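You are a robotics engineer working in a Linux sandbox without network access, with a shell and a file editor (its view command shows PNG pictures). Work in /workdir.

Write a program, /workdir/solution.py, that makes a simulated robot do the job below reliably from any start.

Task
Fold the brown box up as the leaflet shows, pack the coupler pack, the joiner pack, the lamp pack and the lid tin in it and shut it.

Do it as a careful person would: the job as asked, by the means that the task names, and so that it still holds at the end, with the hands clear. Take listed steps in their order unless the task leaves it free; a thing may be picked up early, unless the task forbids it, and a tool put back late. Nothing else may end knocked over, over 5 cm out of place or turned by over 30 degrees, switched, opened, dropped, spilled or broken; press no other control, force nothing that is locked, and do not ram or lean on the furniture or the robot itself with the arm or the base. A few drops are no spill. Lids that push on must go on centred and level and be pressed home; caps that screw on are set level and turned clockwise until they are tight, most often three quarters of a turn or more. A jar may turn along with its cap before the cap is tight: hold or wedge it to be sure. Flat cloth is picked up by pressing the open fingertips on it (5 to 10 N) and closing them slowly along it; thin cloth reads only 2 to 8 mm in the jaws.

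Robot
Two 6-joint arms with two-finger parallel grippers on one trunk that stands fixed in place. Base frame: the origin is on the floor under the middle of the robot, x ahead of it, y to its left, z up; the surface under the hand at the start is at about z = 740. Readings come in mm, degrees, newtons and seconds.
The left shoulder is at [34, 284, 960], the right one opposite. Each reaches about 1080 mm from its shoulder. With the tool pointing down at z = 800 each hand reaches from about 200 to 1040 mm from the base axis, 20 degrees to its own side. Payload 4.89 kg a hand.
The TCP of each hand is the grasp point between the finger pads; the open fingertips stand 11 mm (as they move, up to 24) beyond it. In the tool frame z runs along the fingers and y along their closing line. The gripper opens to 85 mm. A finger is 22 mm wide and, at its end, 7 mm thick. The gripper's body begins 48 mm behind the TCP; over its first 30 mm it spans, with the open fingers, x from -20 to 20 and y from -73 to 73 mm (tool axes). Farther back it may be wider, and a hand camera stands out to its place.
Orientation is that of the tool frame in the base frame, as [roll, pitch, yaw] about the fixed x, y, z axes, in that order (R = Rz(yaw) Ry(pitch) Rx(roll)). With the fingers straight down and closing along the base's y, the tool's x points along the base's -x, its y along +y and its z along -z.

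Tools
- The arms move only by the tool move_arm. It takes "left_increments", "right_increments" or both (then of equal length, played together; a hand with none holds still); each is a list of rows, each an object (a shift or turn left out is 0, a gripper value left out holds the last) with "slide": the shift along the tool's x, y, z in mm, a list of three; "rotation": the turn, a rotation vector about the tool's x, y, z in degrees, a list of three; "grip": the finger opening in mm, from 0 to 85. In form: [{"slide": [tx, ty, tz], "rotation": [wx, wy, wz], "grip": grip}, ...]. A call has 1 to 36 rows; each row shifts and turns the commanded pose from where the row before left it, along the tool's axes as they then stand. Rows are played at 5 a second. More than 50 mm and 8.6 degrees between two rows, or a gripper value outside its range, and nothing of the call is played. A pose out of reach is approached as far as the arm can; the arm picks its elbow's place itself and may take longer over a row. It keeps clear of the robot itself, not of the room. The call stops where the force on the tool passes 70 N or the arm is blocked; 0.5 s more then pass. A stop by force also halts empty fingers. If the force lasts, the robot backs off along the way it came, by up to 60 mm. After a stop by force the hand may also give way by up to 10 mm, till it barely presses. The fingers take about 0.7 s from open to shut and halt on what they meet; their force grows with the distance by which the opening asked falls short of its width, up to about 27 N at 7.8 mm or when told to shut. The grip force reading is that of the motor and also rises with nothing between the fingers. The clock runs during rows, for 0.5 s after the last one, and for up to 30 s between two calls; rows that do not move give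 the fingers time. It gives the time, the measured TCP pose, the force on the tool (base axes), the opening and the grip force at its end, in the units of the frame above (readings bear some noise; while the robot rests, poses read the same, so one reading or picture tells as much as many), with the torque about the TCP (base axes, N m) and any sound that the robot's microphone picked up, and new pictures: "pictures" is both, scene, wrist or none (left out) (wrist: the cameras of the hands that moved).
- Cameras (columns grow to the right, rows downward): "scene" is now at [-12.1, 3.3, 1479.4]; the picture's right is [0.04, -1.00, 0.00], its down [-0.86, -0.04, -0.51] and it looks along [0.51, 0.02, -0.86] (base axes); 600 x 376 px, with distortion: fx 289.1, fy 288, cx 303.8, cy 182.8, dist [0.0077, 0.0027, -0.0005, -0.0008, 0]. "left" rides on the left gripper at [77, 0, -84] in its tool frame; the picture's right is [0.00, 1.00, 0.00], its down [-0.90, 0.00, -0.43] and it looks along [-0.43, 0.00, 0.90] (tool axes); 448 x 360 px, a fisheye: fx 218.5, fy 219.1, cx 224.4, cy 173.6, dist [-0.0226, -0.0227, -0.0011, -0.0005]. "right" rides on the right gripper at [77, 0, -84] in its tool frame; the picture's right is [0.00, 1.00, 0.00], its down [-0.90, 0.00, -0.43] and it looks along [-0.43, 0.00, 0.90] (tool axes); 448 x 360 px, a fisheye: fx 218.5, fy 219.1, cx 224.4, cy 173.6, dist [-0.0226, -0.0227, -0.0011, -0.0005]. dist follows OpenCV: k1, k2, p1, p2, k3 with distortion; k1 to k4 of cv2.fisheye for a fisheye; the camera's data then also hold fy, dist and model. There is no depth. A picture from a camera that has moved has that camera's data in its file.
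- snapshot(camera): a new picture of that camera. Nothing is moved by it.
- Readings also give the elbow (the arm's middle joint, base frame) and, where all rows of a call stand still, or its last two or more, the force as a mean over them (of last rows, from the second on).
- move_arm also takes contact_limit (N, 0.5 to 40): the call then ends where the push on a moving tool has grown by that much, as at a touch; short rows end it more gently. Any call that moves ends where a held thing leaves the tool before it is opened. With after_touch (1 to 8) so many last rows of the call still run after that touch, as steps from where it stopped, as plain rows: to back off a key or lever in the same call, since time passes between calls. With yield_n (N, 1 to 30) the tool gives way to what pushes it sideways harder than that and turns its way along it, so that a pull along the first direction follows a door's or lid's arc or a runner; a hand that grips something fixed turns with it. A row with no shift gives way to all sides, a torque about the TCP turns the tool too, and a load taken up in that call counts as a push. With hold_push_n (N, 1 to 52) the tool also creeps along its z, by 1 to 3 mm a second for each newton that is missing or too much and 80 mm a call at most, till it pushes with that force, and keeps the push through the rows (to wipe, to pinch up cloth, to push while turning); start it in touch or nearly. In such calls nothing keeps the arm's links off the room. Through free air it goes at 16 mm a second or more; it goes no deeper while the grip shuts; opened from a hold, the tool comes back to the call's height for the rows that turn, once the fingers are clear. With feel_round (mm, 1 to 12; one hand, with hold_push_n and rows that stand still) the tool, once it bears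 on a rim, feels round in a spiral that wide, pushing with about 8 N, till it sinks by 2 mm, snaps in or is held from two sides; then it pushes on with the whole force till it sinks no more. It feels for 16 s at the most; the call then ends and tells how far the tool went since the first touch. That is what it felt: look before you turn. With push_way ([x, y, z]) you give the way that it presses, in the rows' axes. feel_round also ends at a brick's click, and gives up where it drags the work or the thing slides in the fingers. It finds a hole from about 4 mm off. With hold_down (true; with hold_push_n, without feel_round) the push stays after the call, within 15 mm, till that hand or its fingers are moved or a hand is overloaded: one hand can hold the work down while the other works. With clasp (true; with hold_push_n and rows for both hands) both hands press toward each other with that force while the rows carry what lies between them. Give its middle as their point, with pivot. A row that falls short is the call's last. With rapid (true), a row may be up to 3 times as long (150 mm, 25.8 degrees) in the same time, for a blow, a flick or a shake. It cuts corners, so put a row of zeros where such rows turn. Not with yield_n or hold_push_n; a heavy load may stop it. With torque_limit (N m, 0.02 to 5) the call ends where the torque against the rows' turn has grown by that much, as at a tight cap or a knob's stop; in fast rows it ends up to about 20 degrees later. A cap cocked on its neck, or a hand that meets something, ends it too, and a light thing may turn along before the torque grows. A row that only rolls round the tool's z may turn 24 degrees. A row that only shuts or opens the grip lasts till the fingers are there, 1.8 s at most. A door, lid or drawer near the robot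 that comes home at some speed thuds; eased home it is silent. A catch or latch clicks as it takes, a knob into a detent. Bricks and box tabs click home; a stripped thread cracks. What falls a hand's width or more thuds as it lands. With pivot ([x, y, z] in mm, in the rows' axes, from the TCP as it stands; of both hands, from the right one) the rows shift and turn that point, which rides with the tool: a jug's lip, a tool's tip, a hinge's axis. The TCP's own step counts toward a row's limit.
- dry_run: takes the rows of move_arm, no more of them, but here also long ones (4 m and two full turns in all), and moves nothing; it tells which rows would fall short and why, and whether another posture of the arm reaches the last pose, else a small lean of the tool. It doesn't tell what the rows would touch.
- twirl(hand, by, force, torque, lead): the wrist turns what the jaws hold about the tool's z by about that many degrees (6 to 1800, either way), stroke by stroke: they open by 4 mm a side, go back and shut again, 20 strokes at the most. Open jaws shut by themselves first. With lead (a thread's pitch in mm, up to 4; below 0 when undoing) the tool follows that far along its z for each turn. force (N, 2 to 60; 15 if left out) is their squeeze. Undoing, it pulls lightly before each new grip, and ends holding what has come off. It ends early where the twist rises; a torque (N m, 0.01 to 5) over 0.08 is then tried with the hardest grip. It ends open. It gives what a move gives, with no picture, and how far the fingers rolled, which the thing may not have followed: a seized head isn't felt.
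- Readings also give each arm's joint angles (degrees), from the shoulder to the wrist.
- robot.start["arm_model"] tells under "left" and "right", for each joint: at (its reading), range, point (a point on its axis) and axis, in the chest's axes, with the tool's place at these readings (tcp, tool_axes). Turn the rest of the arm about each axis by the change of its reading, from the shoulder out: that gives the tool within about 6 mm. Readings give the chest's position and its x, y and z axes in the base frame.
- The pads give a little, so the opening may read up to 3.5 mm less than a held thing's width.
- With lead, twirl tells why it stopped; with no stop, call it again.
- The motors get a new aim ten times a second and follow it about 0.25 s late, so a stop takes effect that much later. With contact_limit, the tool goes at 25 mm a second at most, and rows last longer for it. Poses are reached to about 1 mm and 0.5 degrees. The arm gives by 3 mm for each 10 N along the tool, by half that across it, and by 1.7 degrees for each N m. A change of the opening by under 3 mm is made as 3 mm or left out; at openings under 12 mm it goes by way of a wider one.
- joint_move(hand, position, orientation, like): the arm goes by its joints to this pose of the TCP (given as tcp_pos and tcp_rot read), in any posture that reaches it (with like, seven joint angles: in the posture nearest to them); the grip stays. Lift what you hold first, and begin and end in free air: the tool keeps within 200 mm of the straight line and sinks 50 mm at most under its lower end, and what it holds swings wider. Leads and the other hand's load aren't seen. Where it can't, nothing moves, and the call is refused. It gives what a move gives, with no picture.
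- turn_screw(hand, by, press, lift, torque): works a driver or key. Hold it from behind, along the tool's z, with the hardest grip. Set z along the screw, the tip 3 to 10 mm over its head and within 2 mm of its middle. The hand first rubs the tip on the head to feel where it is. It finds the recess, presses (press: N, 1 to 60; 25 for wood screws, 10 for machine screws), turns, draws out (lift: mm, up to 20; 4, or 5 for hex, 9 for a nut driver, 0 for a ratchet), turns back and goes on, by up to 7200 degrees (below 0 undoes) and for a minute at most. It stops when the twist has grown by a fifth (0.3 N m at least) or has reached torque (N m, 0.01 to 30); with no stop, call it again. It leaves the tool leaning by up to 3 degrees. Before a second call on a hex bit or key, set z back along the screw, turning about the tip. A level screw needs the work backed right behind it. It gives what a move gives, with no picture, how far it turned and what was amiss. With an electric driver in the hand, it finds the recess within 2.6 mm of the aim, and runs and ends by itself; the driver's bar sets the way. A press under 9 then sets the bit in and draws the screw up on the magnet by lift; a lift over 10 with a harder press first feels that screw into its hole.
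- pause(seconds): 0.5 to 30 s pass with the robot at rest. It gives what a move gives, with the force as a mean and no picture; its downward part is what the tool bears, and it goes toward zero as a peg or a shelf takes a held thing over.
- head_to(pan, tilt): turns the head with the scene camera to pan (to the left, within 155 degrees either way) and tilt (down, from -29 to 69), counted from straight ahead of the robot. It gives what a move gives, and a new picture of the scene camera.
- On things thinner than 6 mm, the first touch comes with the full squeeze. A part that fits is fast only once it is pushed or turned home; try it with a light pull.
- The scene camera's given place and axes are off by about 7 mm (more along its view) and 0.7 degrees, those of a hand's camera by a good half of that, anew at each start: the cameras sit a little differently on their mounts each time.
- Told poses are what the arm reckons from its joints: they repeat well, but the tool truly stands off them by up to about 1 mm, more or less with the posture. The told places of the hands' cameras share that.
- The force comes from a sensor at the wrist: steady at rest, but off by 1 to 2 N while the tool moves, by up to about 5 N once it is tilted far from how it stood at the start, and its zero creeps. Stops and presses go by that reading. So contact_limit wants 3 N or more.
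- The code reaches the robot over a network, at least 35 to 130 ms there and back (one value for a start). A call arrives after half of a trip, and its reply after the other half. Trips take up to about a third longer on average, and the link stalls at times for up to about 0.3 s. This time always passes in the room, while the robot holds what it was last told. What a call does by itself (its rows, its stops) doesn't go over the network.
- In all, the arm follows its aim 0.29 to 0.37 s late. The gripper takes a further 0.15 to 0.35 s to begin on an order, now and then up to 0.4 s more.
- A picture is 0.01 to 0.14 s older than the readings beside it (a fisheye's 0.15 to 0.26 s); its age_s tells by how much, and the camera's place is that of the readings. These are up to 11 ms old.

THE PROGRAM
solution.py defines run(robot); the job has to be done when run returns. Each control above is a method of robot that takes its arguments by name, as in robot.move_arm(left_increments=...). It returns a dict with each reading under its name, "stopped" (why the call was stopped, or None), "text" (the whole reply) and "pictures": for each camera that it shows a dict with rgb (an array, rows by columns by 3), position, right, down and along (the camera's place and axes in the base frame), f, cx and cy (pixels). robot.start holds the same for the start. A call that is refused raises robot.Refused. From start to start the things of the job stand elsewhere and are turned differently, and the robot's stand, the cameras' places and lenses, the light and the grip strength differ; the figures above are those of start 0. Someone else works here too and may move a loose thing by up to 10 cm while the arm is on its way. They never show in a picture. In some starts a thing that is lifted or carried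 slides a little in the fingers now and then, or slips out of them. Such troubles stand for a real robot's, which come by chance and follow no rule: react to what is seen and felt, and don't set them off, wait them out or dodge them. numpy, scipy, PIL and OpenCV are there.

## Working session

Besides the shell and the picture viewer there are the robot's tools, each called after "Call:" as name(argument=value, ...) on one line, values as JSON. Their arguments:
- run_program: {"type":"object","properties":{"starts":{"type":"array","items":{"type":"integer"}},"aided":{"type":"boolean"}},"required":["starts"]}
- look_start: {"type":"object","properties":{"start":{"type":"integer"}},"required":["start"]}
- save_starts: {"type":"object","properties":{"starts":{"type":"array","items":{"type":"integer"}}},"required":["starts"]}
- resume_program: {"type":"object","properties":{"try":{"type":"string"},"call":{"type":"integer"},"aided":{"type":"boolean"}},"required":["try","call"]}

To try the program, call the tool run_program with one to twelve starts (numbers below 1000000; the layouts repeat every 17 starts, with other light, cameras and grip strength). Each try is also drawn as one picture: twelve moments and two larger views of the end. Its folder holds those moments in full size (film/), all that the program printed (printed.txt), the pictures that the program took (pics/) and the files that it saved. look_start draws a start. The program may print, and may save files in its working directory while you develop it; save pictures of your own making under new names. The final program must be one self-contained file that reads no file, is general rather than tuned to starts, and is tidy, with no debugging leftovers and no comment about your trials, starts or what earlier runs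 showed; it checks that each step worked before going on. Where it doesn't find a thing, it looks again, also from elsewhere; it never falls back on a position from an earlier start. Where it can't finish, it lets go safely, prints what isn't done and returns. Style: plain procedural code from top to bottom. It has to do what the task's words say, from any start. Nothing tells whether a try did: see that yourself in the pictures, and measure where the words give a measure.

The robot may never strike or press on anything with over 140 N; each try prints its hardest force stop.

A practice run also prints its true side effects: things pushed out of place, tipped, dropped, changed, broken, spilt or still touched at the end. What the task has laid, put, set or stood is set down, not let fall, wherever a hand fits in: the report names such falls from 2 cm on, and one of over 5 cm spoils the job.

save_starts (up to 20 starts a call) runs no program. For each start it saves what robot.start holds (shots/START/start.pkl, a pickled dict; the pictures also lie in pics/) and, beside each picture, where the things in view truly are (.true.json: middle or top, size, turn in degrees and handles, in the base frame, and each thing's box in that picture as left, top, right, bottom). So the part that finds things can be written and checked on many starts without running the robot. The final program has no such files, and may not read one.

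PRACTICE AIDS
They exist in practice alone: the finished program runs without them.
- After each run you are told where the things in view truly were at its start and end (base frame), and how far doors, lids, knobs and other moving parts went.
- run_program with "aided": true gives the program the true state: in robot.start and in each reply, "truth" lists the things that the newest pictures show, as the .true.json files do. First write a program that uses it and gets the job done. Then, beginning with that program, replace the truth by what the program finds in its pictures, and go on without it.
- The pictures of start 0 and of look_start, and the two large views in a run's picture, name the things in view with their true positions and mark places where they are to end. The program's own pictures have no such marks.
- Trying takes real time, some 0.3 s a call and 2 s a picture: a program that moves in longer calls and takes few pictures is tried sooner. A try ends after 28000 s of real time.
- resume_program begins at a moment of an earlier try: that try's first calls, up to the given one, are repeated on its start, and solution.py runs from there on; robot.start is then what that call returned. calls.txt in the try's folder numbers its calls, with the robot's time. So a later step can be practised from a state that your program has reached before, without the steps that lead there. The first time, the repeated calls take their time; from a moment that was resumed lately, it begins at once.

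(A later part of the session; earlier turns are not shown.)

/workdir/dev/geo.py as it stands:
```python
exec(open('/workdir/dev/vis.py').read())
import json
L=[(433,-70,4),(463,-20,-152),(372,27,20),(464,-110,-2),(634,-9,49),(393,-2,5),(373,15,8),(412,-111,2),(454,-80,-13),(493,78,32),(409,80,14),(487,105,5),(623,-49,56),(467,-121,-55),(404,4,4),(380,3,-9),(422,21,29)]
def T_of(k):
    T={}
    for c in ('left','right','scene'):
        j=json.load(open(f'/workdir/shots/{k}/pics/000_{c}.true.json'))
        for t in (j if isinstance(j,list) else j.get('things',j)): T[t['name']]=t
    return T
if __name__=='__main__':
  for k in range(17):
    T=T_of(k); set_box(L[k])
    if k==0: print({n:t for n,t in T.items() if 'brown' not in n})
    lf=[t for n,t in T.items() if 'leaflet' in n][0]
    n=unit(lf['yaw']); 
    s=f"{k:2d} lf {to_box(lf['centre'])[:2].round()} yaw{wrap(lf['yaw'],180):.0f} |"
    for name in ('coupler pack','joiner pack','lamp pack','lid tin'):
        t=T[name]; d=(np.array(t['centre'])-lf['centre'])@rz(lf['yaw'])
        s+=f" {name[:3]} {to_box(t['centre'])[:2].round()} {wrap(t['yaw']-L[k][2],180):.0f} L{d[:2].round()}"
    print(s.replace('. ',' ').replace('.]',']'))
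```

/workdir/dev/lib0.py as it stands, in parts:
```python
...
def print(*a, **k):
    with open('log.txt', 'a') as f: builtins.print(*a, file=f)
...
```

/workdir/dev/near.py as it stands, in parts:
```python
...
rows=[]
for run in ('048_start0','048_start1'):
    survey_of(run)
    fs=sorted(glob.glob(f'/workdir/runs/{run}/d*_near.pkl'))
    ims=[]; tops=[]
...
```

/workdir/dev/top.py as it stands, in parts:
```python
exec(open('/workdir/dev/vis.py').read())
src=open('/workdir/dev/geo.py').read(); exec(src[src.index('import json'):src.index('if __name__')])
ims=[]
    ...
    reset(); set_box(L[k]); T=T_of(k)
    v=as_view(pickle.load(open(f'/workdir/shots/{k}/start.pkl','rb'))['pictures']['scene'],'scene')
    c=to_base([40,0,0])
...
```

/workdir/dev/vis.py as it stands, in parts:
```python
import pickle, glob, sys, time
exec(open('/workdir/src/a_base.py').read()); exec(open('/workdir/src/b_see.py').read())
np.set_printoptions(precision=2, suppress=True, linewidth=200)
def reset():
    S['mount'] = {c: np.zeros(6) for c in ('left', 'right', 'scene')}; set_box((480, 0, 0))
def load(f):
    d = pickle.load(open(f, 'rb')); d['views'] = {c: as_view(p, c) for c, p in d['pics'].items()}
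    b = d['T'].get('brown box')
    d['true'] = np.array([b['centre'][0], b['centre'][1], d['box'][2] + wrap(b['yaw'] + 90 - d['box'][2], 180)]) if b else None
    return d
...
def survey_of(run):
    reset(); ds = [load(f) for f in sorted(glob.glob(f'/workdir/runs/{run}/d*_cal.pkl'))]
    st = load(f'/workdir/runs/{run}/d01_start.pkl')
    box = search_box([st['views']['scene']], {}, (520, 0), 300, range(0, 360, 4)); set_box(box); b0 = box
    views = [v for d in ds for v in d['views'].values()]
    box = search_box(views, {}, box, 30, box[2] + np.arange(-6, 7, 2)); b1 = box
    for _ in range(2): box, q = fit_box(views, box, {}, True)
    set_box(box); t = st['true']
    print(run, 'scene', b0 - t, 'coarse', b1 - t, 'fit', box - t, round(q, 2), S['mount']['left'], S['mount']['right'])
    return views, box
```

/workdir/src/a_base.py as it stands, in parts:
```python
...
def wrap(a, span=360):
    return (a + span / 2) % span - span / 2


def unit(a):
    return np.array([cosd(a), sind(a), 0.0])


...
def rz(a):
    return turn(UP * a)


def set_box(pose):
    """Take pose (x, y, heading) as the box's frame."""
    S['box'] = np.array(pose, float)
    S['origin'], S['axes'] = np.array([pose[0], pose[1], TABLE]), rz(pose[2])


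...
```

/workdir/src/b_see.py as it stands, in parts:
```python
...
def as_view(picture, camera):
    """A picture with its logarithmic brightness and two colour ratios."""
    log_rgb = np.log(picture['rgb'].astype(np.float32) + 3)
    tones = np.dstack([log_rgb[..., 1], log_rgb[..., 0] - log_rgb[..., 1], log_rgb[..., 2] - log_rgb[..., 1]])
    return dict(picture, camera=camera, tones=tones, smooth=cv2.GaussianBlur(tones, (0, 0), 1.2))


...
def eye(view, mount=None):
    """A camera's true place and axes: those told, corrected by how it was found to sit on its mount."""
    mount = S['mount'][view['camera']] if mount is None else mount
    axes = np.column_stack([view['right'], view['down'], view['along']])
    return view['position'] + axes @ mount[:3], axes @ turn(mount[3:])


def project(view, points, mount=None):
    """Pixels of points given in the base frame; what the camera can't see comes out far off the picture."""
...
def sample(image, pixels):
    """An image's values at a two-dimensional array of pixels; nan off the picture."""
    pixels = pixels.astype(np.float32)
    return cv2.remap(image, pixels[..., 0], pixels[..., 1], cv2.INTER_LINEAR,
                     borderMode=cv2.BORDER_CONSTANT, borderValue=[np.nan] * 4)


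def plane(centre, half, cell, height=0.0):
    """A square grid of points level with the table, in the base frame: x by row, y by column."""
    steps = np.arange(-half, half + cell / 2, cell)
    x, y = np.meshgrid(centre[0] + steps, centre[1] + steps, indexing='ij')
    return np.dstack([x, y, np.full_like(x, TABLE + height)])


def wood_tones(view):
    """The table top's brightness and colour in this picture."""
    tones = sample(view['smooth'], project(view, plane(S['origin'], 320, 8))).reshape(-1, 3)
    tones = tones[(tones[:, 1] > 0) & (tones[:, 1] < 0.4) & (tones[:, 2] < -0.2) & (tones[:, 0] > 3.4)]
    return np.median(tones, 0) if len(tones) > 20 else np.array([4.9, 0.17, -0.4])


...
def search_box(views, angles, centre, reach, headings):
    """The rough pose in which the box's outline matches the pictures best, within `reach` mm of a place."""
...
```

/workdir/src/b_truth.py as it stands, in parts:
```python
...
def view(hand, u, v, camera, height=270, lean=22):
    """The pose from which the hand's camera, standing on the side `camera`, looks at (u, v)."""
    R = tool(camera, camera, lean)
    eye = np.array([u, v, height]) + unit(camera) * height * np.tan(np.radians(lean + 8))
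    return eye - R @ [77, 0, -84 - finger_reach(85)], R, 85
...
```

View /workdir/v/m.png

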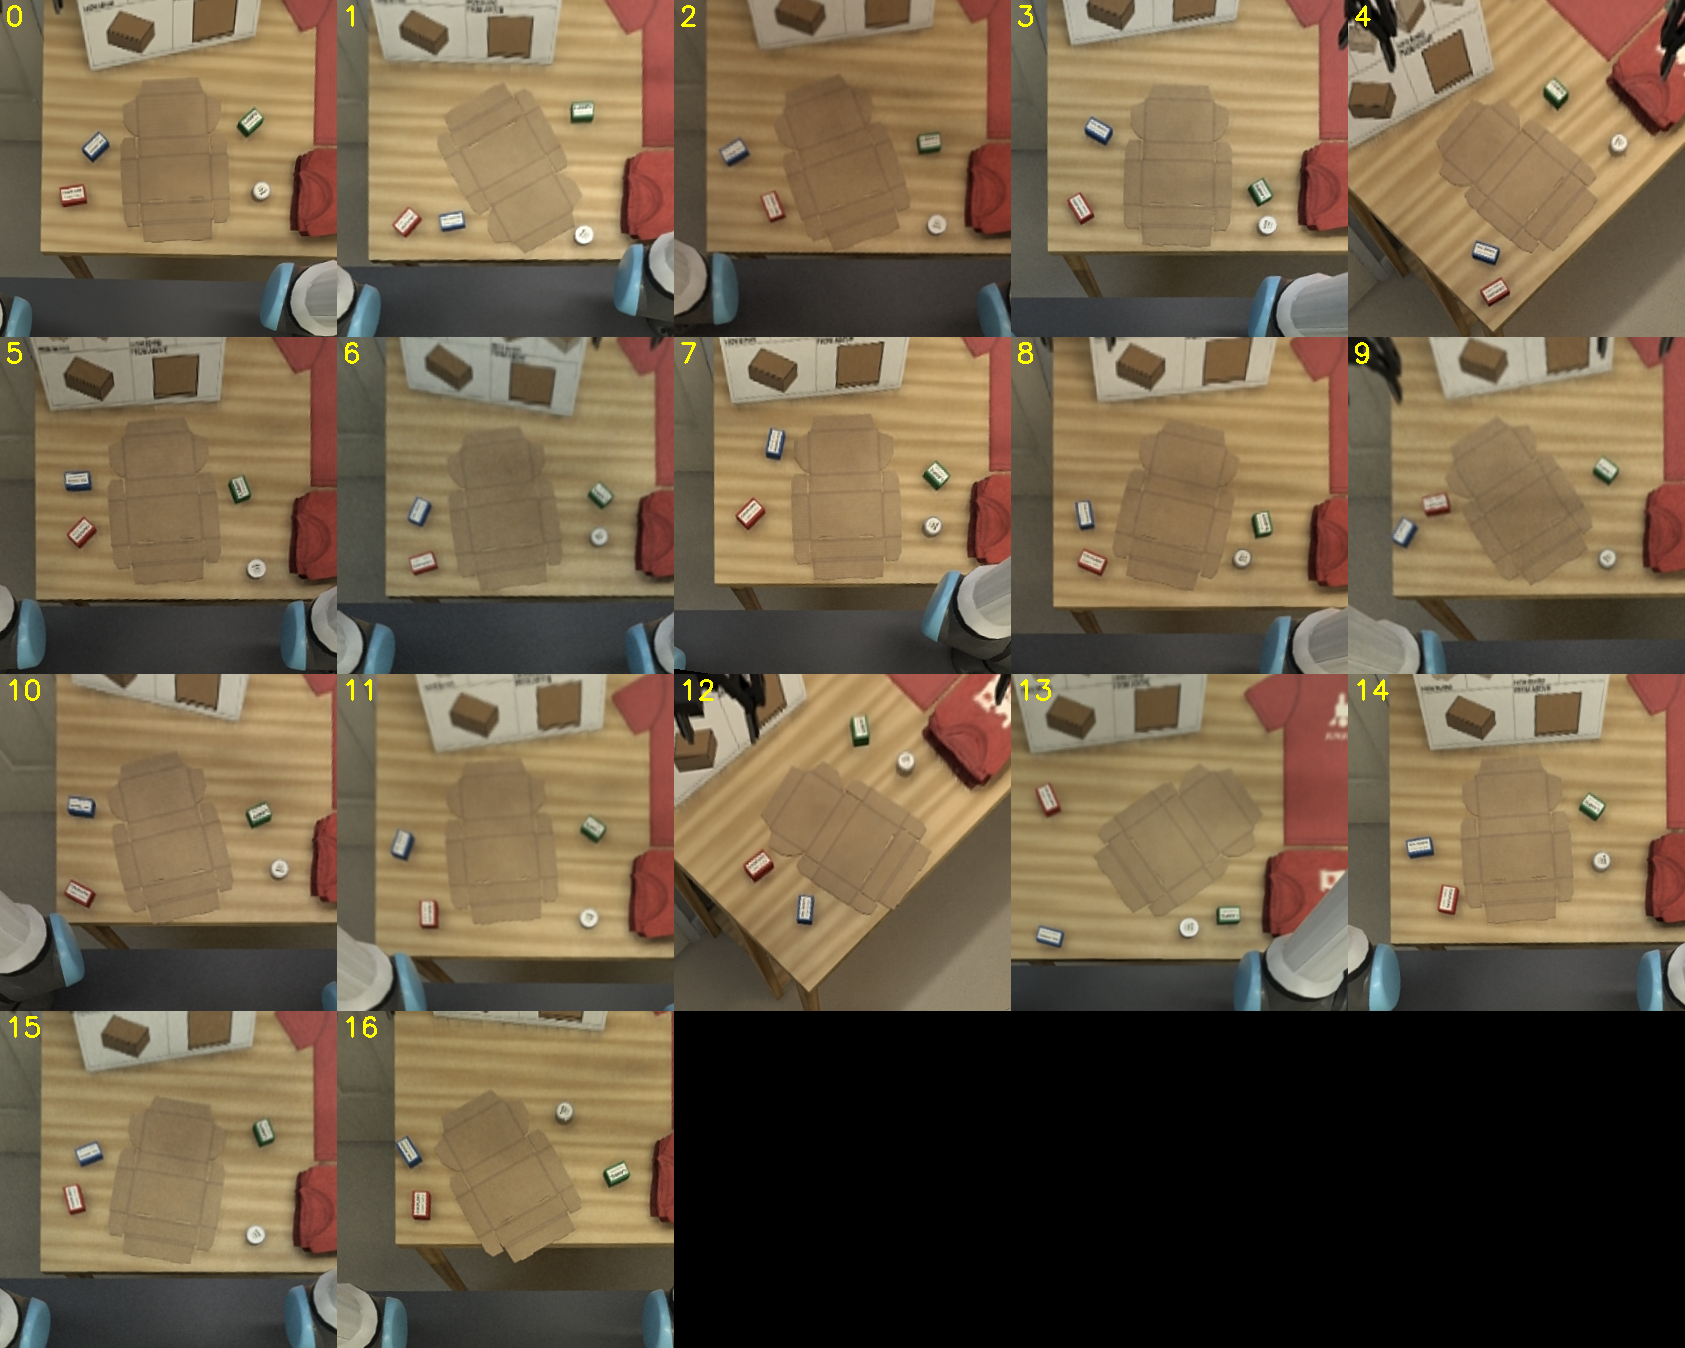

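```bash
cd /workdir && cat > dev/col.py <<'E'
exec(open('/workdir/dev/vis.py').read())
src=open('/workdir/dev/geo.py').read(); exec(src[src.index('import json'):src.index('if __name__')])
st={}
def add(v,T,tag):
    w=wood_tones(v)
    for n in ('coupler pack','joiner pack','lamp pack','lid tin'):
        if n not in T: continue
        t=T[n]; l,wd,h=t['size']
        for part,pts in (('label',[(a,b) for a in (-12,0,12) for b in (-6,0,6)]),('border',[(a,s*wd*.43) for a in (-12,0,12) for s in (1,-1)] if n!='lid tin' else [20.5*unit(a)[:2] for a in range(0,360,45)])):
            p=np.array([(a,b,h/2) for a,b in pts])@rz(t['yaw']).T+t['centre']
            x=sample(v['smooth'],project(v,p[None]))[0]-w
            if np.isfinite(x).all(): st.setdefault((n,part,tag),[]).append(np.median(x,0))
for run in ('048_start0','048_start1','048_start4','043_start2'):
    survey_of(run)
    for f in sorted(glob.glob(f'/workdir/runs/{run}/d*_cal.pkl')+glob.glob(f'/workdir/runs/{run}/d*_near.pkl')[::3]):
        d=load(f)
        for v in d['views'].values(): add(v,{n:t for n,t in d['T'].items() if 'centre' in t and np.abs(project(v,np.array(t['centre']))-[224,150]).max()<130},'wrist')
for k,x in sorted(st.items()): print(k,len(x),np.percentile(x,10,axis=0),np.median(x,0),np.percentile(x,90,axis=0))
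E
python3 dev/col.py | tail -8
```

```text
('coupler pack', 'border', 'wrist') 10 [-0.91  0.33  0.06] [-0.56  0.41  0.1 ] [-0.47  0.53  0.15]
('coupler pack', 'label', 'wrist') 10 [ 0.03 -0.14  0.19] [ 0.24 -0.13  0.21] [ 0.27 -0.12  0.23]
('joiner pack', 'border', 'wrist') 16 [-0.58 -0.5   0.42] [-0.34 -0.31  0.48] [-0.24 -0.25  0.73]
('joiner pack', 'label', 'wrist') 16 [ 0.15 -0.16  0.21] [ 0.34 -0.15  0.23] [ 0.37 -0.13  0.25]
('lamp pack', 'border', 'wrist') 18 [-0.51 -0.64 -0.07] [-0.12 -0.39 -0.04] [-0.04 -0.31  0.01]
('lamp pack', 'label', 'wrist') 18 [-0.01 -0.16  0.21] [ 0.38 -0.14  0.22] [ 0.45 -0.13  0.25]
('lid tin', 'border', 'wrist') 12 [-0.16 -0.15  0.09] [ 0.04 -0.1   0.15] [ 0.18 -0.07  0.29]
('lid tin', 'label', 'wrist') 12 [ 0.24 -0.15  0.21] [ 0.38 -0.14  0.22] [ 0.49 -0.13  0.25]
```

```bash
cd /workdir && cat > src/b_things.py <<'E'


# ---------------------------------------------------------------- finding the things

THINGS = {
    'coupler pack': {'colour': 'red', 'size': (62, 40, 19), 'slot': (27, 35)},
    'lid tin': {'colour': 'white', 'size': (45, 45, 18), 'slot': (27, -41)},
    'joiner pack': {'colour': 'blue', 'size': (60, 36, 18), 'slot': (-21, 36)},
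    'lamp pack': {'colour': 'green', 'size': (52, 38, 19), 'slot': (-21, -39)},
}


def colours(view):
    """Which pixels are red, blue, green, white or brown, judged against the table's own colour."""
    if 'colours' not in view:
        tones = cv2.GaussianBlur(view['tones'], (0, 0), 0.7) - wood_tones(view)
        light, red, blue = np.moveaxis(tones, -1, 0)
        dark = np.clip(-light - 0.6, 0, 1.5)
        found = {'red': red + 0.5 * blue > 0.33 + 0.05 * dark, 'blue': (blue - red > 0.62 + 0.25 * dark) & (blue > 0.33),
                 'green': (red < -0.24 - 0.1 * dark) & (blue < -0.45 * red)}
        plain = ~(found['red'] | found['blue'] | found['green'])
        found['white'] = plain & (blue - red > 0.17) & (light > -1)
        found['brown'] = plain & (blue - red <= 0.17) & (light > -1.8)
        view['colours'] = {colour: mask.astype(np.float32) for colour, mask in found.items()}
    return view['colours']


def spot_thing(view, name, centre, reach, lift=0.0):
    """Look for a thing within `reach` mm of a place, its underside `lift` mm over the table.

    Returns its outline as ((x, y), (length, width), heading) in the base frame, or None."""
    colour, (length, breadth, height) = THINGS[name]['colour'], THINGS[name]['size']
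    cell = 1.0 if reach < 60 else 2.0
    grid = plane(centre, reach + 60, cell, lift + height * (1 if colour == 'white' else 0.5))
    pixels = project(view, grid)
    maps = {key: np.nan_to_num(sample(mask, pixels)) for key, mask in colours(view).items()}
    radius = np.hypot(*np.ogrid[-56:57:cell, -56:57:cell])

    def mean(image, inner, outer):
        ring = np.float32((radius >= inner) & (radius <= outer))
        return cv2.filter2D(image, -1, ring / ring.sum())

    own, white = maps[colour], maps['white']
    if colour == 'white':
        score = mean(own - 2 * (maps['red'] + maps['blue'] + maps['green']), 0, 22) - mean(own, 25, 32)
        score *= mean(maps['brown'], 25, 40) > 0.25
    else:
        score = np.minimum(3 * mean(own, 0, 32), mean(own + white, 0, 26)) - 2 * mean(own, 46, 56)
        score *= mean(maps['brown'], 35, 56) > 0.2
    distance = np.linalg.norm(grid[..., :2] - centre[:2], axis=2)
    peak = np.unravel_index(np.argmax(score * (distance <= reach)), score.shape)
    if score[peak] < 0.5 or distance[peak] > reach:
        return None
    if colour == 'white':
        return grid[peak][:2], (length, breadth), 0.0, score[peak]
    near = np.linalg.norm(grid - grid[peak], axis=2) < 50
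    parts, count = ndimage.label((own > 0.5) & near)
    areas = np.bincount(parts.ravel())[1:]
    points = grid[np.isin(parts, 1 + np.flatnonzero(areas > 0.2 * areas.max()))][:, :2]
    middle, sides, heading = cv2.minAreaRect(np.float32(points))
    if not (length - 12 < max(sides) < length + 28 and height - 3 < min(sides) < breadth + 28):
        return None
    return np.array(middle), (max(sides), min(sides)), heading + 90 * (sides[1] > sides[0]), score[peak]
E
sed -i "s#exec(open('/workdir/src/b_see.py').read())#exec(open('/workdir/src/b_see.py').read()); exec(open('/workdir/src/b_things.py').read())#" dev/vis.py
cat > dev/tt.py <<'E'
exec(open('/workdir/dev/vis.py').read())
src=open('/workdir/dev/geo.py').read(); exec(src[src.index('import json'):src.index('if __name__')])
def rep(v,T,c,reach,lift=0):
    s=''
    for n in THINGS:
        r=spot_thing(v,n,np.array(c,float),reach,lift); t=T.get(n)
        if r is None: s+=f" | {n[:3]} {'-' if t is None else 'MISS'}"
        elif t is None: s+=f" | {n[:3]} ?{r[0].round()} {r[3]:.2f}"
        else: s+=f" | {n[:3]} {(r[0]-t['centre'][:2]).round().astype(int)} {wrap(r[2]-t['yaw'],180)*(n!='lid tin'):.0f}d {r[1][0]:.0f}x{r[1][1]:.0f} {r[3]:.2f}"
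    return s
if len(sys.argv)<2:
  for k in range(17):
    reset(); set_box(L[k]); T=T_of(k)
    v=as_view(pickle.load(open(f'/workdir/shots/{k}/start.pkl','rb'))['pictures']['scene'],'scene')
    t=time.time(); print(k,rep(v,T,L[k][:2],450),round(time.time()-t,1))
for run in sys.argv[1:]:
    survey_of(run)
    for f in sorted(glob.glob(f'/workdir/runs/{run}/d*_cal.pkl')+glob.glob(f'/workdir/runs/{run}/d*_near.pkl')):
        d=load(f)
        for v in d['views'].values():
            c=v['position']+v['along']*(740-v['position'][2])/v['along'][2]
            print(f[-12:-4],rep(v,d['T'],c[:2],300 if 'cal' in f else 130))
E
python3 dev/tt.py; python3 dev/tt.py 048_start0 048_start1
```

```text
0  | cou [  2 -20] 2d 62x18 0.83 | lid [  9 -10] 0d 45x45 0.96 | joi [  6 -22] -29d 63x35 0.86 | lam [  7 -13] 1d 59x42 0.90 0.5
1  | cou MISS | lid [  4 -11] 0d 45x45 0.91 | joi [ -88 -460] 76d 71x52 0.61 | lam [ -9 -12] -8d 51x22 0.84 0.5
2  | cou MISS | lid [5 1] -0d 45x45 0.91 | joi [1 4] -1d 56x16 0.67 | lam [-2  3] -27d 57x32 0.85 0.4
3  | cou [ 1 -1] -1d 67x43 0.82 | lid [1 7] 0d 45x45 0.98 | joi [-11   2] 26d 63x35 0.94 | lam [0 6] -3d 54x47 0.97 0.5
4  | cou [-29  -9] -12d 64x22 0.80 | lid [-21   1] 0d 45x45 0.91 | joi [-25  -4] 28d 65x33 0.79 | lam [-32   1] 35d 60x38 0.96 0.4
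5  | cou [-8  3] -5d 63x22 0.82 | lid [ 3 14] 0d 45x45 0.96 | joi [-9 12] 18d 60x31 0.91 | lam [ 3 14] 1d 58x46 0.94 0.4
6  | cou MISS | lid [-12  10] -0d 45x45 0.97 | joi [-21  -8] -14d 57x21 0.62 | lam [-24  21] 5d 51x17 0.63 0.5
7  | cou [14 -8] 0d 65x47 0.88 | lid [11 -7] 0d 45x45 0.97 | joi [  7 -15] -35d 65x37 0.95 | lam [ 3 -5] 29d 59x37 0.97 0.5
8  | cou [-18   5] 32d 68x34 0.70 | lid [-6  6] -0d 45x45 0.95 | joi [-286 -471] -17d 67x59 0.59 | lam [-12  13] 37d 59x39 0.84 0.5
9  | cou [-11  -9] 9d 57x17 0.77 | lid [ 9 -3] -0d 45x45 0.96 | joi [  0 -20] -1d 56x17 0.70 | lam [-2  6] 7d 50x21 0.73 0.5
10  | cou [3 0] 1d 72x43 0.78 | lid [4 0] -0d 45x45 0.96 | joi [-6 -2] 25d 60x29 0.85 | lam [-8  1] -29d 57x29 0.91 0.5
11  | cou [-6 -2] -18d 63x23 0.63 | lid [-7 15] -0d 45x45 0.94 | joi [-302   14] 42d 68x44 0.64 | lam [-19  21] 6d 50x20 0.70 0.5
12  | cou [ -5 -17] -16d 66x31 0.83 | lid [ 13 -12] 0d 45x45 0.93 | joi [  7 -12] -4d 63x35 0.70 | lam [ 13 -10] -9d 56x40 0.88 0.4
13  | cou [-6 15] 36d 69x36 0.69 | lid [5 6] 0d 45x45 0.89 | joi [-8  5] 29d 64x32 0.58 | lam [4 5] -2d 54x36 0.64 0.5
14  | cou [-5  3] 3d 65x47 0.85 | lid [-1  1] -0d 45x45 0.98 | joi [-12  -2] 24d 64x32 0.82 | lam [-10   2] 34d 60x39 0.95 0.4
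15  | cou [-8 -3] 2d 68x44 0.79 | lid [-8 -1] -0d 45x45 0.93 | joi MISS | lam [-21   7] 35d 58x37 0.87 0.4
16  | cou [ 0 -2] 2d 66x46 0.86 | lid [ 3 -4] 0d 45x45 0.97 | joi [ 3 -3] 1d 67x37 0.94 | lam [ 5 -6] -1d 59x46 0.93 0.4
048_start0 scene [ 12. -14.   0.] coarse [ 0. -2.  0.] fit [ 0.02 -0.19 -0.27] 0.91 [ 4.52 -1.81 -5.04  0.25  0.02 -0.1 ] [ 0.1   1.52  0.44  0.11 -0.02  0.06]
/d02_cal  | cou MISS | lid [1 2] 0d 45x45 0.96 | joi MISS | lam [-1 -3] -2d 61x44 0.93
/d03_cal  | cou MISS | lid [1 1] 0d 45x45 0.99 | joi [2 2] 0d 61x42 0.98 | lam [ 0 -2] -2d 65x41 0.89
/d04_cal  | cou [1 1] 0d 75x42 0.82 | lid MISS | joi [2 2] -2d 64x45 0.98 | lam [ 1 -1] -2d 61x41 0.88
/d05_cal  | cou [ 1 -1] -1d 77x44 0.82 | lid [ 0 11] 0d 45x45 0.53 | joi [1 2] 0d 66x42 0.99 | lam MISS
/d06_cal  | cou [2 1] 1d 77x42 0.82 | lid MISS | joi [-1 -9] 28d 68x41 0.99 | lam [ 1 -2] -1d 62x40 0.87
/d07_cal  | cou MISS | lid [2 2] 0d 45x45 0.97 | joi MISS | lam [ 0 -3] -2d 64x41 0.89
d29_near  | cou [2 0] 0d 66x49 0.97 | lid MISS | joi MISS | lam MISS
d30_near  | cou [48 19] -4d 82x66 0.72 | lid MISS | joi MISS | lam MISS
d31_near  | cou [4 0] -0d 67x51 0.96 | lid MISS | joi MISS | lam MISS
d33_near  | cou MISS | lid [0 0] 0d 45x45 0.99 | joi MISS | lam MISS
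d34_near  | cou [4 4] -1d 72x49 0.96 | lid MISS | joi MISS | lam MISS
d35_near  | cou [5 5] -4d 74x50 0.97 | lid [2 0] 0d 45x45 1.00 | joi MISS | lam MISS
d37_near  | cou MISS | lid MISS | joi [1 1] -0d 63x44 0.97 | lam MISS
d38_near  | cou MISS | lid [ 0 -4] 0d 45x45 0.68 | joi MISS | lam MISS
d39_near  | cou [6 0] -1d 68x58 0.96 | lid [ 0 -4] 0d 45x45 0.55 | joi [7 1] -1d 64x38 0.74 | lam MISS
d41_near  | cou MISS | lid MISS | joi MISS | lam [1 1] 1d 54x45 0.96
d42_near  | cou [-3 15] -51d 79x43 0.86 | lid MISS | joi [6 5] -0d 66x40 0.88 | lam MISS
d43_near  | cou [4 5] -2d 73x55 0.80 | lid [3 0] 0d 45x45 1.00 | joi [6 5] 1d 68x39 0.86 | lam [7 1] 0d 57x42 0.87
048_start1 scene [  3. -10.   0.] coarse [ 3. -1.  0.] fit [1.58 0.93 0.52] 0.81 [ 4.43 -1.72 -9.48  0.43 -0.5  -0.2 ] [ 0.2   3.12  3.94 -0.07  0.11  0.11]
/d02_cal  | cou MISS | lid [2 2] 0d 45x45 0.89 | joi [-1  0] 1d 62x41 0.91 | lam [ 1 -2] -2d 62x40 0.89
/d03_cal  | cou MISS | lid [3 1] 0d 45x45 0.97 | joi MISS | lam [ 2 -1] 2d 60x45 0.95
/d04_cal  | cou [ -2 -11] 34d 73x48 0.85 | lid [442 346] 0d 45x45 0.61 | joi [0 1] 3d 66x39 0.87 | lam [3 0] -2d 54x44 0.94
/d05_cal  | cou [1 1] 0d 80x47 0.86 | lid [3 1] 0d 45x45 0.98 | joi [-1  1] 1d 68x41 0.94 | lam MISS
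/d06_cal  | cou [1 1] 1d 76x50 0.86 | lid [438  88] 0d 45x45 0.52 | joi [0 1] -1d 67x38 0.92 | lam [2 0] 3d 59x48 0.98
/d07_cal  | cou MISS | lid [3 2] 0d 45x45 0.96 | joi MISS | lam [ 2 -1] 1d 64x46 0.95
d29_near  | cou [2 1] 0d 66x49 0.95 | lid [-64 387] 0d 45x45 0.51 | joi [ 3 -1] 1d 64x40 0.85 | lam MISS
d30_near  | cou MISS | lid MISS | joi MISS | lam MISS
d31_near  | cou MISS | lid MISS | joi MISS | lam MISS
d33_near  | cou MISS | lid [1 1] 0d 45x45 1.00 | joi MISS | lam MISS
d34_near  | cou MISS | lid MISS | joi MISS | lam MISS
d35_near  | cou MISS | lid [2 0] 0d 45x45 1.00 | joi MISS | lam MISS
d37_near  | cou MISS | lid [-271   24] 0d 45x45 0.54 | joi [2 1] 1d 62x44 0.97 | lam MISS
d38_near  | cou MISS | lid [-1  4] 0d 45x45 0.69 | joi MISS | lam MISS
d39_near  | cou MISS | lid [-1  4] 0d 45x45 0.60 | joi [-5 -3] -1d 64x39 0.72 | lam MISS
d41_near  | cou MISS | lid MISS | joi MISS | lam [2 1] 1d 56x46 0.95
d42_near  | cou MISS | lid [1 0] 0d 45x45 1.00 | joi [ 6 -1] 0d 67x44 0.96 | lam MISS
d43_near  | cou MISS | lid [1 1] 0d 45x45 1.00 | joi [ 6 -1] 1d 68x44 0.97 | lam [4 3] 1d 57x47 0.97
```

```bash
cd /workdir && python3 - <<'E'
import pickle,glob,numpy as np
for run in ('048_start0','048_start1','048_start4','043_start0','043_start1','043_start2','047_start0'):
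    last={}
    for f in sorted(glob.glob(f'runs/{run}/d*.pkl')):
        d=pickle.load(open(f,'rb'))
        for n in ('coupler pack','joiner pack','lamp pack','lid tin'):
            t=d['T'].get(n)
            if t and 'centre' in t:
                c=np.array(t['centre'])
                if n in last and np.linalg.norm(c-last[n][0])>3 and 'near' not in f: print(run,f[-13:],n,last[n],c,t['yaw'],{h:p[0].round() for h,p in d['poses'].items()})
                last[n]=(c,t['yaw'],f[-13:-9])
E
cat runs/048_start0/printed.txt; ls runs/048_start0 | head -80 | tr '\n' ' '
```

```text
048_start0 /d10_find.pkl joiner pack (array([504., 131., 749.]), 135.0, '/d09') [565. 134. 749.] 132.0 {'left': array([429., -19., 878.]), 'right': array([ 412., -345.,  939.])}
048_start1 /d47_find.pkl joiner pack (array([534., -27., 752.]), 118.0, '/d46') [539. -21. 752.] 118.0 {'left': array([480., 269., 940.]), 'right': array([ 481., -281.,  940.])}
048_start1 /d47_find.pkl lamp pack (array([499.,  39., 753.]), -62.0, '/d46') [504.  46. 752.] -62.0 {'left': array([480., 269., 940.]), 'right': array([ 481., -281.,  940.])}
048_start1 /d47_find.pkl lid tin (array([456.,  19., 752.]), -4.0, '/d46') [460.  26. 752.] -4.0 {'left': array([480., 269., 940.]), 'right': array([ 481., -281.,  940.])}
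Not done: lid jam
calls.txt d01_start.pkl d02_cal.pkl d03_cal.pkl d04_cal.pkl d05_cal.pkl d06_cal.pkl d07_cal.pkl d08_find.pkl d09_find.pkl d10_find.pkl d11_find.pkl d12_find.pkl d13_find.pkl d14_find.pkl d15_find.pkl d16_find.pkl d17_find.pkl d18_find.pkl d19_find.pkl d20_find.pkl d21_find.pkl d22_find.pkl d23_find.pkl d24_find.pkl d25_find.pkl d26_find.pkl d27_find.pkl d28_thing.pkl d29_near.pkl d30_near.pkl d31_near.pkl d32_thing.pkl d33_near.pkl d34_near.pkl d35_near.pkl d36_thing.pkl d37_near.pkl d38_near.pkl d39_near.pkl d40_thing.pkl d41_near.pkl d42_near.pkl d43_near.pkl d44_find.pkl d45_find.pkl d46_find.pkl film film.png log.txt pics printed.txt solution.py 
```

```bash
cd /workdir && python3 - <<'E'
s=open('src/b_things.py').read()
a=s.index("def colours(view):"); b=s.index("def spot_thing")
s=s[:a]+'''def colours(view):
    """Which pixels are red, blue, green, white or brown, judged against the table's own colour."""
    if 'colours' not in view:
        light, red, blue = np.moveaxis(cv2.GaussianBlur(view['tones'], (0, 0), 0.7) - wood_tones(view), -1, 0)
        warm, cool = 0.84 * red + 0.54 * blue, 0.84 * blue - 0.54 * red
        bar = (0.65 if view['camera'] == 'scene' else 1) + np.clip(-0.4 * light - 0.25, 0, 0.6)
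        found = {'red': warm > 0.26 * bar, 'blue': cool > 0.28 + 0.2 * bar}
        found['green'] = (warm < -0.17 * bar) & (cool > 0.05) & ~found['blue']
        plain = ~(found['red'] | found['blue'] | found['green'])
        found['white'] = plain & (cool > 0.125) & (light > -1)
        found['brown'] = plain & (cool <= 0.125) & (light > -1.8)
        view['colours'] = {colour: mask.astype(np.float32) for colour, mask in found.items()}
    return view['colours']


'''+s[b:]
s=s.replace("""        score *= mean(maps['brown'], 25, 40) > 0.25
""","""        score = (score - 0.25) * (mean(maps['brown'], 25, 40) > 0.25)
""").replace("np.minimum(3 * mean(own, 0, 32)","np.minimum(4 * mean(own, 0, 32)").replace("mean(maps['brown'], 35, 56) > 0.2","mean(maps['brown'], 35, 56) > 0.3")
a=s.index("    near = np.linalg.norm(grid - grid[peak]"); b=s.index("    middle, sides")
s=s[:a]+'''    border = (own > 0.5) & (np.linalg.norm(grid - grid[peak], axis=2) < 50)
    body = border | (white > 0.5) & (ndimage.distance_transform_edt(~border) * cell < 14) & (view['camera'] == 'scene')
    parts, _ = ndimage.label(body)
    areas = np.bincount(parts.ravel())[1:]
    points = grid[np.isin(parts, 1 + np.flatnonzero(areas > 0.08 * areas.max()))][:, :2]
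'''+s[b:]
open('src/b_things.py','w').write(s)
E
python3 dev/tt.py; python3 dev/tt.py 048_start0 048_start1 048_start4 043_start2 | sed 's/ | ... MISS//g; s/ | ... -//g'
cat > dev/coarse.py <<'E'
exec(open('/workdir/dev/vis.py').read())
src=open('/workdir/dev/geo.py').read(); exec(src[src.index('import json'):src.index('if __name__')])
for k in range(17):
    reset(); v=as_view(pickle.load(open(f'/workdir/shots/{k}/start.pkl','rb'))['pictures']['scene'],'scene')
    t=time.time(); b=search_box([v], {}, (520, 0), 300, range(0, 360, 4)); print(k,(b-L[k]).round(),round(time.time()-t,1),end='; ')
E
python3 dev/coarse.py
```

```text
0  | cou [ 17 -16] -6d 65x53 0.99 | lid [  9 -10] 0d 45x45 0.71 | joi [ 17 -18] 0d 71x55 1.00 | lam [ 15 -17] 1d 55x40 0.85 0.6
1  | cou [  2 -13] 3d 66x50 0.96 | lid [  4 -11] 0d 45x45 0.64 | joi [  4 -11] 1d 70x52 0.89 | lam [ 10 -14] -2d 52x42 0.85 0.5
2  | cou [6 8] 0d 70x48 0.95 | lid [5 1] -0d 45x45 0.66 | joi [3 5] -2d 71x40 1.00 | lam [14 -1] 0d 53x40 0.85 0.6
3  | cou [2 0] -0d 73x46 0.94 | lid [1 7] 0d 45x45 0.73 | joi [-7  1] 27d 75x54 0.98 | lam [6 3] -3d 52x46 0.93 0.5
4  | cou [-14  -2] -1d 67x49 0.96 | lid [-21   1] 0d 45x45 0.65 | joi [-14  -2] 1d 73x55 0.98 | lam [-11  -2] 5d 51x44 0.83 0.7
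5  | cou [ 4 14] -1d 68x55 0.98 | lid [ 3 14] 0d 45x45 0.71 | joi [-3 13] 18d 74x53 1.00 | lam [ 9 12] 1d 53x43 0.84 0.8
6  | cou [-11   3] -0d 65x48 0.96 | lid [-12  10] -0d 45x45 0.72 | joi [-16  -3] -21d 74x49 0.99 | lam [-11   9] 4d 57x42 0.87 0.5
7  | cou [14 -8] 0d 68x52 1.00 | lid [11 -7] 0d 45x45 0.72 | joi [15 -7] 1d 82x49 0.97 | lam [ 17 -10] -3d 55x46 0.91 0.5
8  | cou [-4  7] -1d 70x51 0.97 | lid [-6  6] -0d 45x45 0.70 | joi [-4  8] -4d 78x49 0.97 | lam [0 2] -3d 55x42 0.86 0.5
9  | cou [-2 -9] 24d 64x47 0.97 | lid [ 9 -1] -0d 45x45 0.72 | joi [-3 -8] -30d 83x60 1.00 | lam [15 -2] -1d 55x45 0.91 0.5
10  | cou [4 1] -0d 75x47 0.95 | lid [4 0] -0d 45x45 0.72 | joi [-2 -1] 25d 76x56 1.00 | lam [10 -3] 0d 53x44 0.84 0.5
11  | cou [-3 14] -1d 68x50 0.95 | lid [-7 15] -0d 45x45 0.69 | joi [-4  9] -16d 74x53 1.00 | lam [-3 12] -5d 54x43 0.87 0.5
12  | cou [  9 -10] -2d 70x58 0.96 | lid [ 13 -12] 0d 45x45 0.67 | joi [  9 -11] -3d 79x48 0.96 | lam [ 24 -12] -9d 54x36 0.80 0.5
13  | cou [6 8] -0d 77x47 0.94 | lid [3 6] 0d 45x45 0.64 | joi [5 8] 2d 71x50 0.97 | lam [8 2] -2d 56x40 0.90 0.5
14  | cou [-3  3] 1d 70x49 0.98 | lid [-1  1] -0d 45x45 0.73 | joi [-2  4] 1d 71x54 0.99 | lam [6 0] -3d 55x46 0.94 0.7
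15  | cou [-7 -2] 0d 73x46 0.95 | lid [-8 -1] -0d 45x45 0.68 | joi [-17  -5] -3d 69x38 1.00 | lam [-7 -1] -3d 56x44 0.88 0.8
16  | cou [ 2 -2] 2d 74x50 0.98 | lid [ 3 -4] 0d 45x45 0.71 | joi MISS | lam [10 -8] 2d 58x43 0.88 0.5
048_start0 scene [ 12. -14.   0.] coarse [ 0. -2.  0.] fit [ 0.02 -0.19 -0.27] 0.91 [ 4.52 -1.81 -5.04  0.25  0.02 -0.1 ] [ 0.1   1.52  0.44  0.11 -0.02  0.06]
/d02_cal  | lid [1 2] 0d 45x45 0.71 | lam [ 0 -6] -1d 59x42 0.90
/d03_cal  | lid [1 1] 0d 45x45 0.74 | joi [1 1] 0d 61x44 0.98 | lam [ 2 -5] -1d 62x42 0.88
/d04_cal  | cou [1 2] 0d 77x42 0.86 | joi [1 2] 0d 64x45 0.99 | lam [ 1 -2] -2d 59x41 0.87
/d05_cal  | cou [ 1 -1] -1d 77x44 0.85 | joi [1 2] 0d 66x41 0.99
/d06_cal  | cou [2 1] 1d 77x42 0.86 | joi [-1 -9] 28d 67x41 0.99 | lam [ 3 -2] -2d 62x41 0.88
/d07_cal  | lid [2 2] 0d 45x45 0.72 | lam [ 1 -5] -2d 60x41 0.88
d29_near  | cou [2 0] 0d 66x49 0.98
d30_near 
d31_near  | cou [4 0] -0d 67x51 0.98
d33_near  | lid [0 0] 0d 45x45 0.75
d34_near  | cou [4 4] -1d 72x49 0.98
d35_near  | cou [5 4] -1d 73x50 0.98 | lid [2 0] 0d 45x45 0.75
d37_near  | joi [1 1] -0d 63x44 0.97
d38_near 
d39_near  | cou [6 0] -1d 69x57 0.99 | joi [7 1] -1d 65x39 0.86
d41_near  | lam [2 1] 1d 55x47 0.96
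d42_near  | cou [-3 15] -51d 79x43 0.88 | joi [6 4] 0d 67x41 0.89
d43_near  | cou [4 4] -2d 72x55 0.82 | lid [3 0] 0d 45x45 0.75 | joi [6 5] -1d 68x40 0.88 | lam [8 1] -4d 56x42 0.90
048_start1 scene [  3. -10.   0.] coarse [ 3. -1.  0.] fit [1.58 0.93 0.52] 0.81 [ 4.43 -1.72 -9.48  0.43 -0.5  -0.2 ] [ 0.2   3.12  3.94 -0.07  0.11  0.11]
/d02_cal  | lid [2 2] 0d 45x45 0.63 | joi [-1  0] 1d 62x41 0.96 | lam [ 2 -4] -2d 58x42 0.89
/d03_cal  | lid [3 1] 0d 45x45 0.72 | lam [ 4 -4] -2d 56x44 0.90
/d04_cal  | cou [ -1 -11] 38d 72x51 0.90 | joi [0 1] 1d 66x38 0.93 | lam [ 4 -1] 2d 55x44 0.91
/d05_cal  | cou [1 1] 1d 80x47 0.90 | lid [3 1] 0d 45x45 0.74 | joi [-1  1] 2d 69x41 0.94
/d06_cal  | cou [0 1] 1d 75x50 0.89 | joi [0 1] 0d 68x38 0.92 | lam [ 5 -1] 2d 57x44 0.92
/d07_cal  | lid [3 2] 0d 45x45 0.71 | lam [ 5 -2] 2d 60x42 0.91
d29_near  | cou [2 1] 0d 66x50 0.97 | joi [ 3 -1] 0d 64x40 0.93
d30_near 
d31_near 
d33_near  | lid [1 1] 0d 45x45 0.75
d34_near 
d35_near  | lid [2 0] 0d 45x45 0.75
d37_near  | joi [2 1] 1d 62x44 0.97
d38_near 
d39_near  | joi [-5 -3] -1d 64x39 0.89
d41_near  | lam [3 1] -2d 54x46 0.94
d42_near  | lid [1 0] 0d 45x45 0.75 | joi [ 5 -1] 0d 67x44 0.97
d43_near  | lid [1 1] 0d 45x45 0.75 | joi [ 6 -1] 1d 68x44 0.97 | lam [3 2] -0d 57x47 0.97
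048_start4 scene [-21.  -3.  -1.] coarse [ 0. -3.  1.] fit [ 0.11 -0.48  0.46] 0.81 [ 4.05  0.02 -3.12 -0.04  0.7  -0.03] [-1.36  2.22  5.63 -0.04  0.11  0.19]
/d02_cal  | cou [13  0] -29d 68x45 0.94 | joi [13 -5] 3d 60x17 0.97
/d03_cal  | lid [0 1] 0d 45x45 0.62 | lam [-6 -2] 35d 61x35 0.87
/d04_cal  | joi [11 -5] -16d 63x27 0.96 | lam [-8  2] 36d 60x37 0.86
/d05_cal  | cou [14 -7] -43d 62x47 0.91 | joi [10 -5] -13d 62x31 0.94
/d06_cal  | joi [ 4 -1] -9d 63x42 0.98 | lam [5 0] 0d 54x45 0.94
/d07_cal  | lid [0 3] 0d 45x45 0.69 | lam [ 4 -3] 0d 52x47 0.91
043_start2 scene [7. 3. 0.] coarse [1. 0. 0.] fit [ 0.58 -0.32 -0.16] 0.86 [-1.34  1.34  5.8  -0.09 -0.22 -0.03] [-3.31 -1.65  5.09 -0.22 -0.22 -0.21]
/d02_cal  | cou [-2  0] 1d 66x49 0.94 | lid [4 2] -0d 45x45 0.62 | lam [ 2 -4] 1d 46x41 0.73
/d03_cal  | lid [7 4] -0d 45x45 0.58 | joi [1 0] 1d 61x43 0.69 | lam [ 5 -6] 0d 53x39 0.86
/d04_cal  | cou [-1  2] 1d 65x53 0.99 | joi [-1  3] 3d 70x43 0.97 | lam [ 5 -2] 2d 53x39 0.57
/d05_cal  | cou [  7 -10] 19d 68x37 0.95 | joi [-9 -8] 19d 68x31 0.67
/d06_cal  | cou [1 1] 1d 63x51 0.95 | joi [ -6 -10] 29d 66x39 0.98 | lam [ 5 -2] -1d 58x41 0.88
/d07_cal  | lid [4 0] -0d 45x45 0.71 | lam [ 4 -5] -0d 59x41 0.88
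0 [ 12. -14.   0.] 1.7; 1 [  3. -10.   0.] 1.5; 2 [7. 3. 0.] 1.5; 3 [-1.  2.  2.] 1.6; 4 [-21.  -3.  -1.] 1.6; 5 [ 1. 14. -1.] 2.1; 6 [-12.   6.   0.] 2.5; 7 [12. -9.  2.] 2.5; 8 [-6.  5.  1.] 1.5; 9 [ 6. -3.  0.] 1.6; 10 [ 3.  1. -2.] 1.5; 11 [-6. 12. -1.] 1.8; 12 [  8. -11.   0.] 1.7; 13 [ 5.  7. -1.] 1.6; 14 [-4.  2.  0.] 1.6; 15 [-10.  -3.   1.] 1.5; 16 [ 2. -3. -1.] 2.0; 
```

```bash
cd /workdir && cat > dev/masks.py <<'E'
exec(open('/workdir/dev/vis.py').read())
ims=[];ms=[]
for spec in sys.argv[1:]:
    run,n=spec.split(':'); d=load(glob.glob(f'/workdir/runs/{run}/d{n}_*.pkl')[0]); reset(); set_box(d['box']); v=list(d['views'].values())[0]
    c=colours(v); m=sum(c[k][...,None]*np.array(col) for k,col in dict(red=(255,0,0),blue=(0,0,255),green=(0,200,0),white=(255,255,255),brown=(110,80,40)).items())
    ims.append(v['rgb']); ms.append(np.uint8(np.clip(m,0,255))); print(wood_tones(v))
cv2.imwrite('/workdir/v/m.png',np.vstack([np.hstack(ims),np.hstack(ms)])[...,::-1])
E
python3 dev/masks.py 048_start0:30 048_start0:34 048_start0:42 048_start0:43
```

```text
[ 4.61  0.17 -0.39]
[ 4.92  0.2  -0.37]
[ 4.89  0.21 -0.38]
[ 4.91  0.21 -0.38]
```

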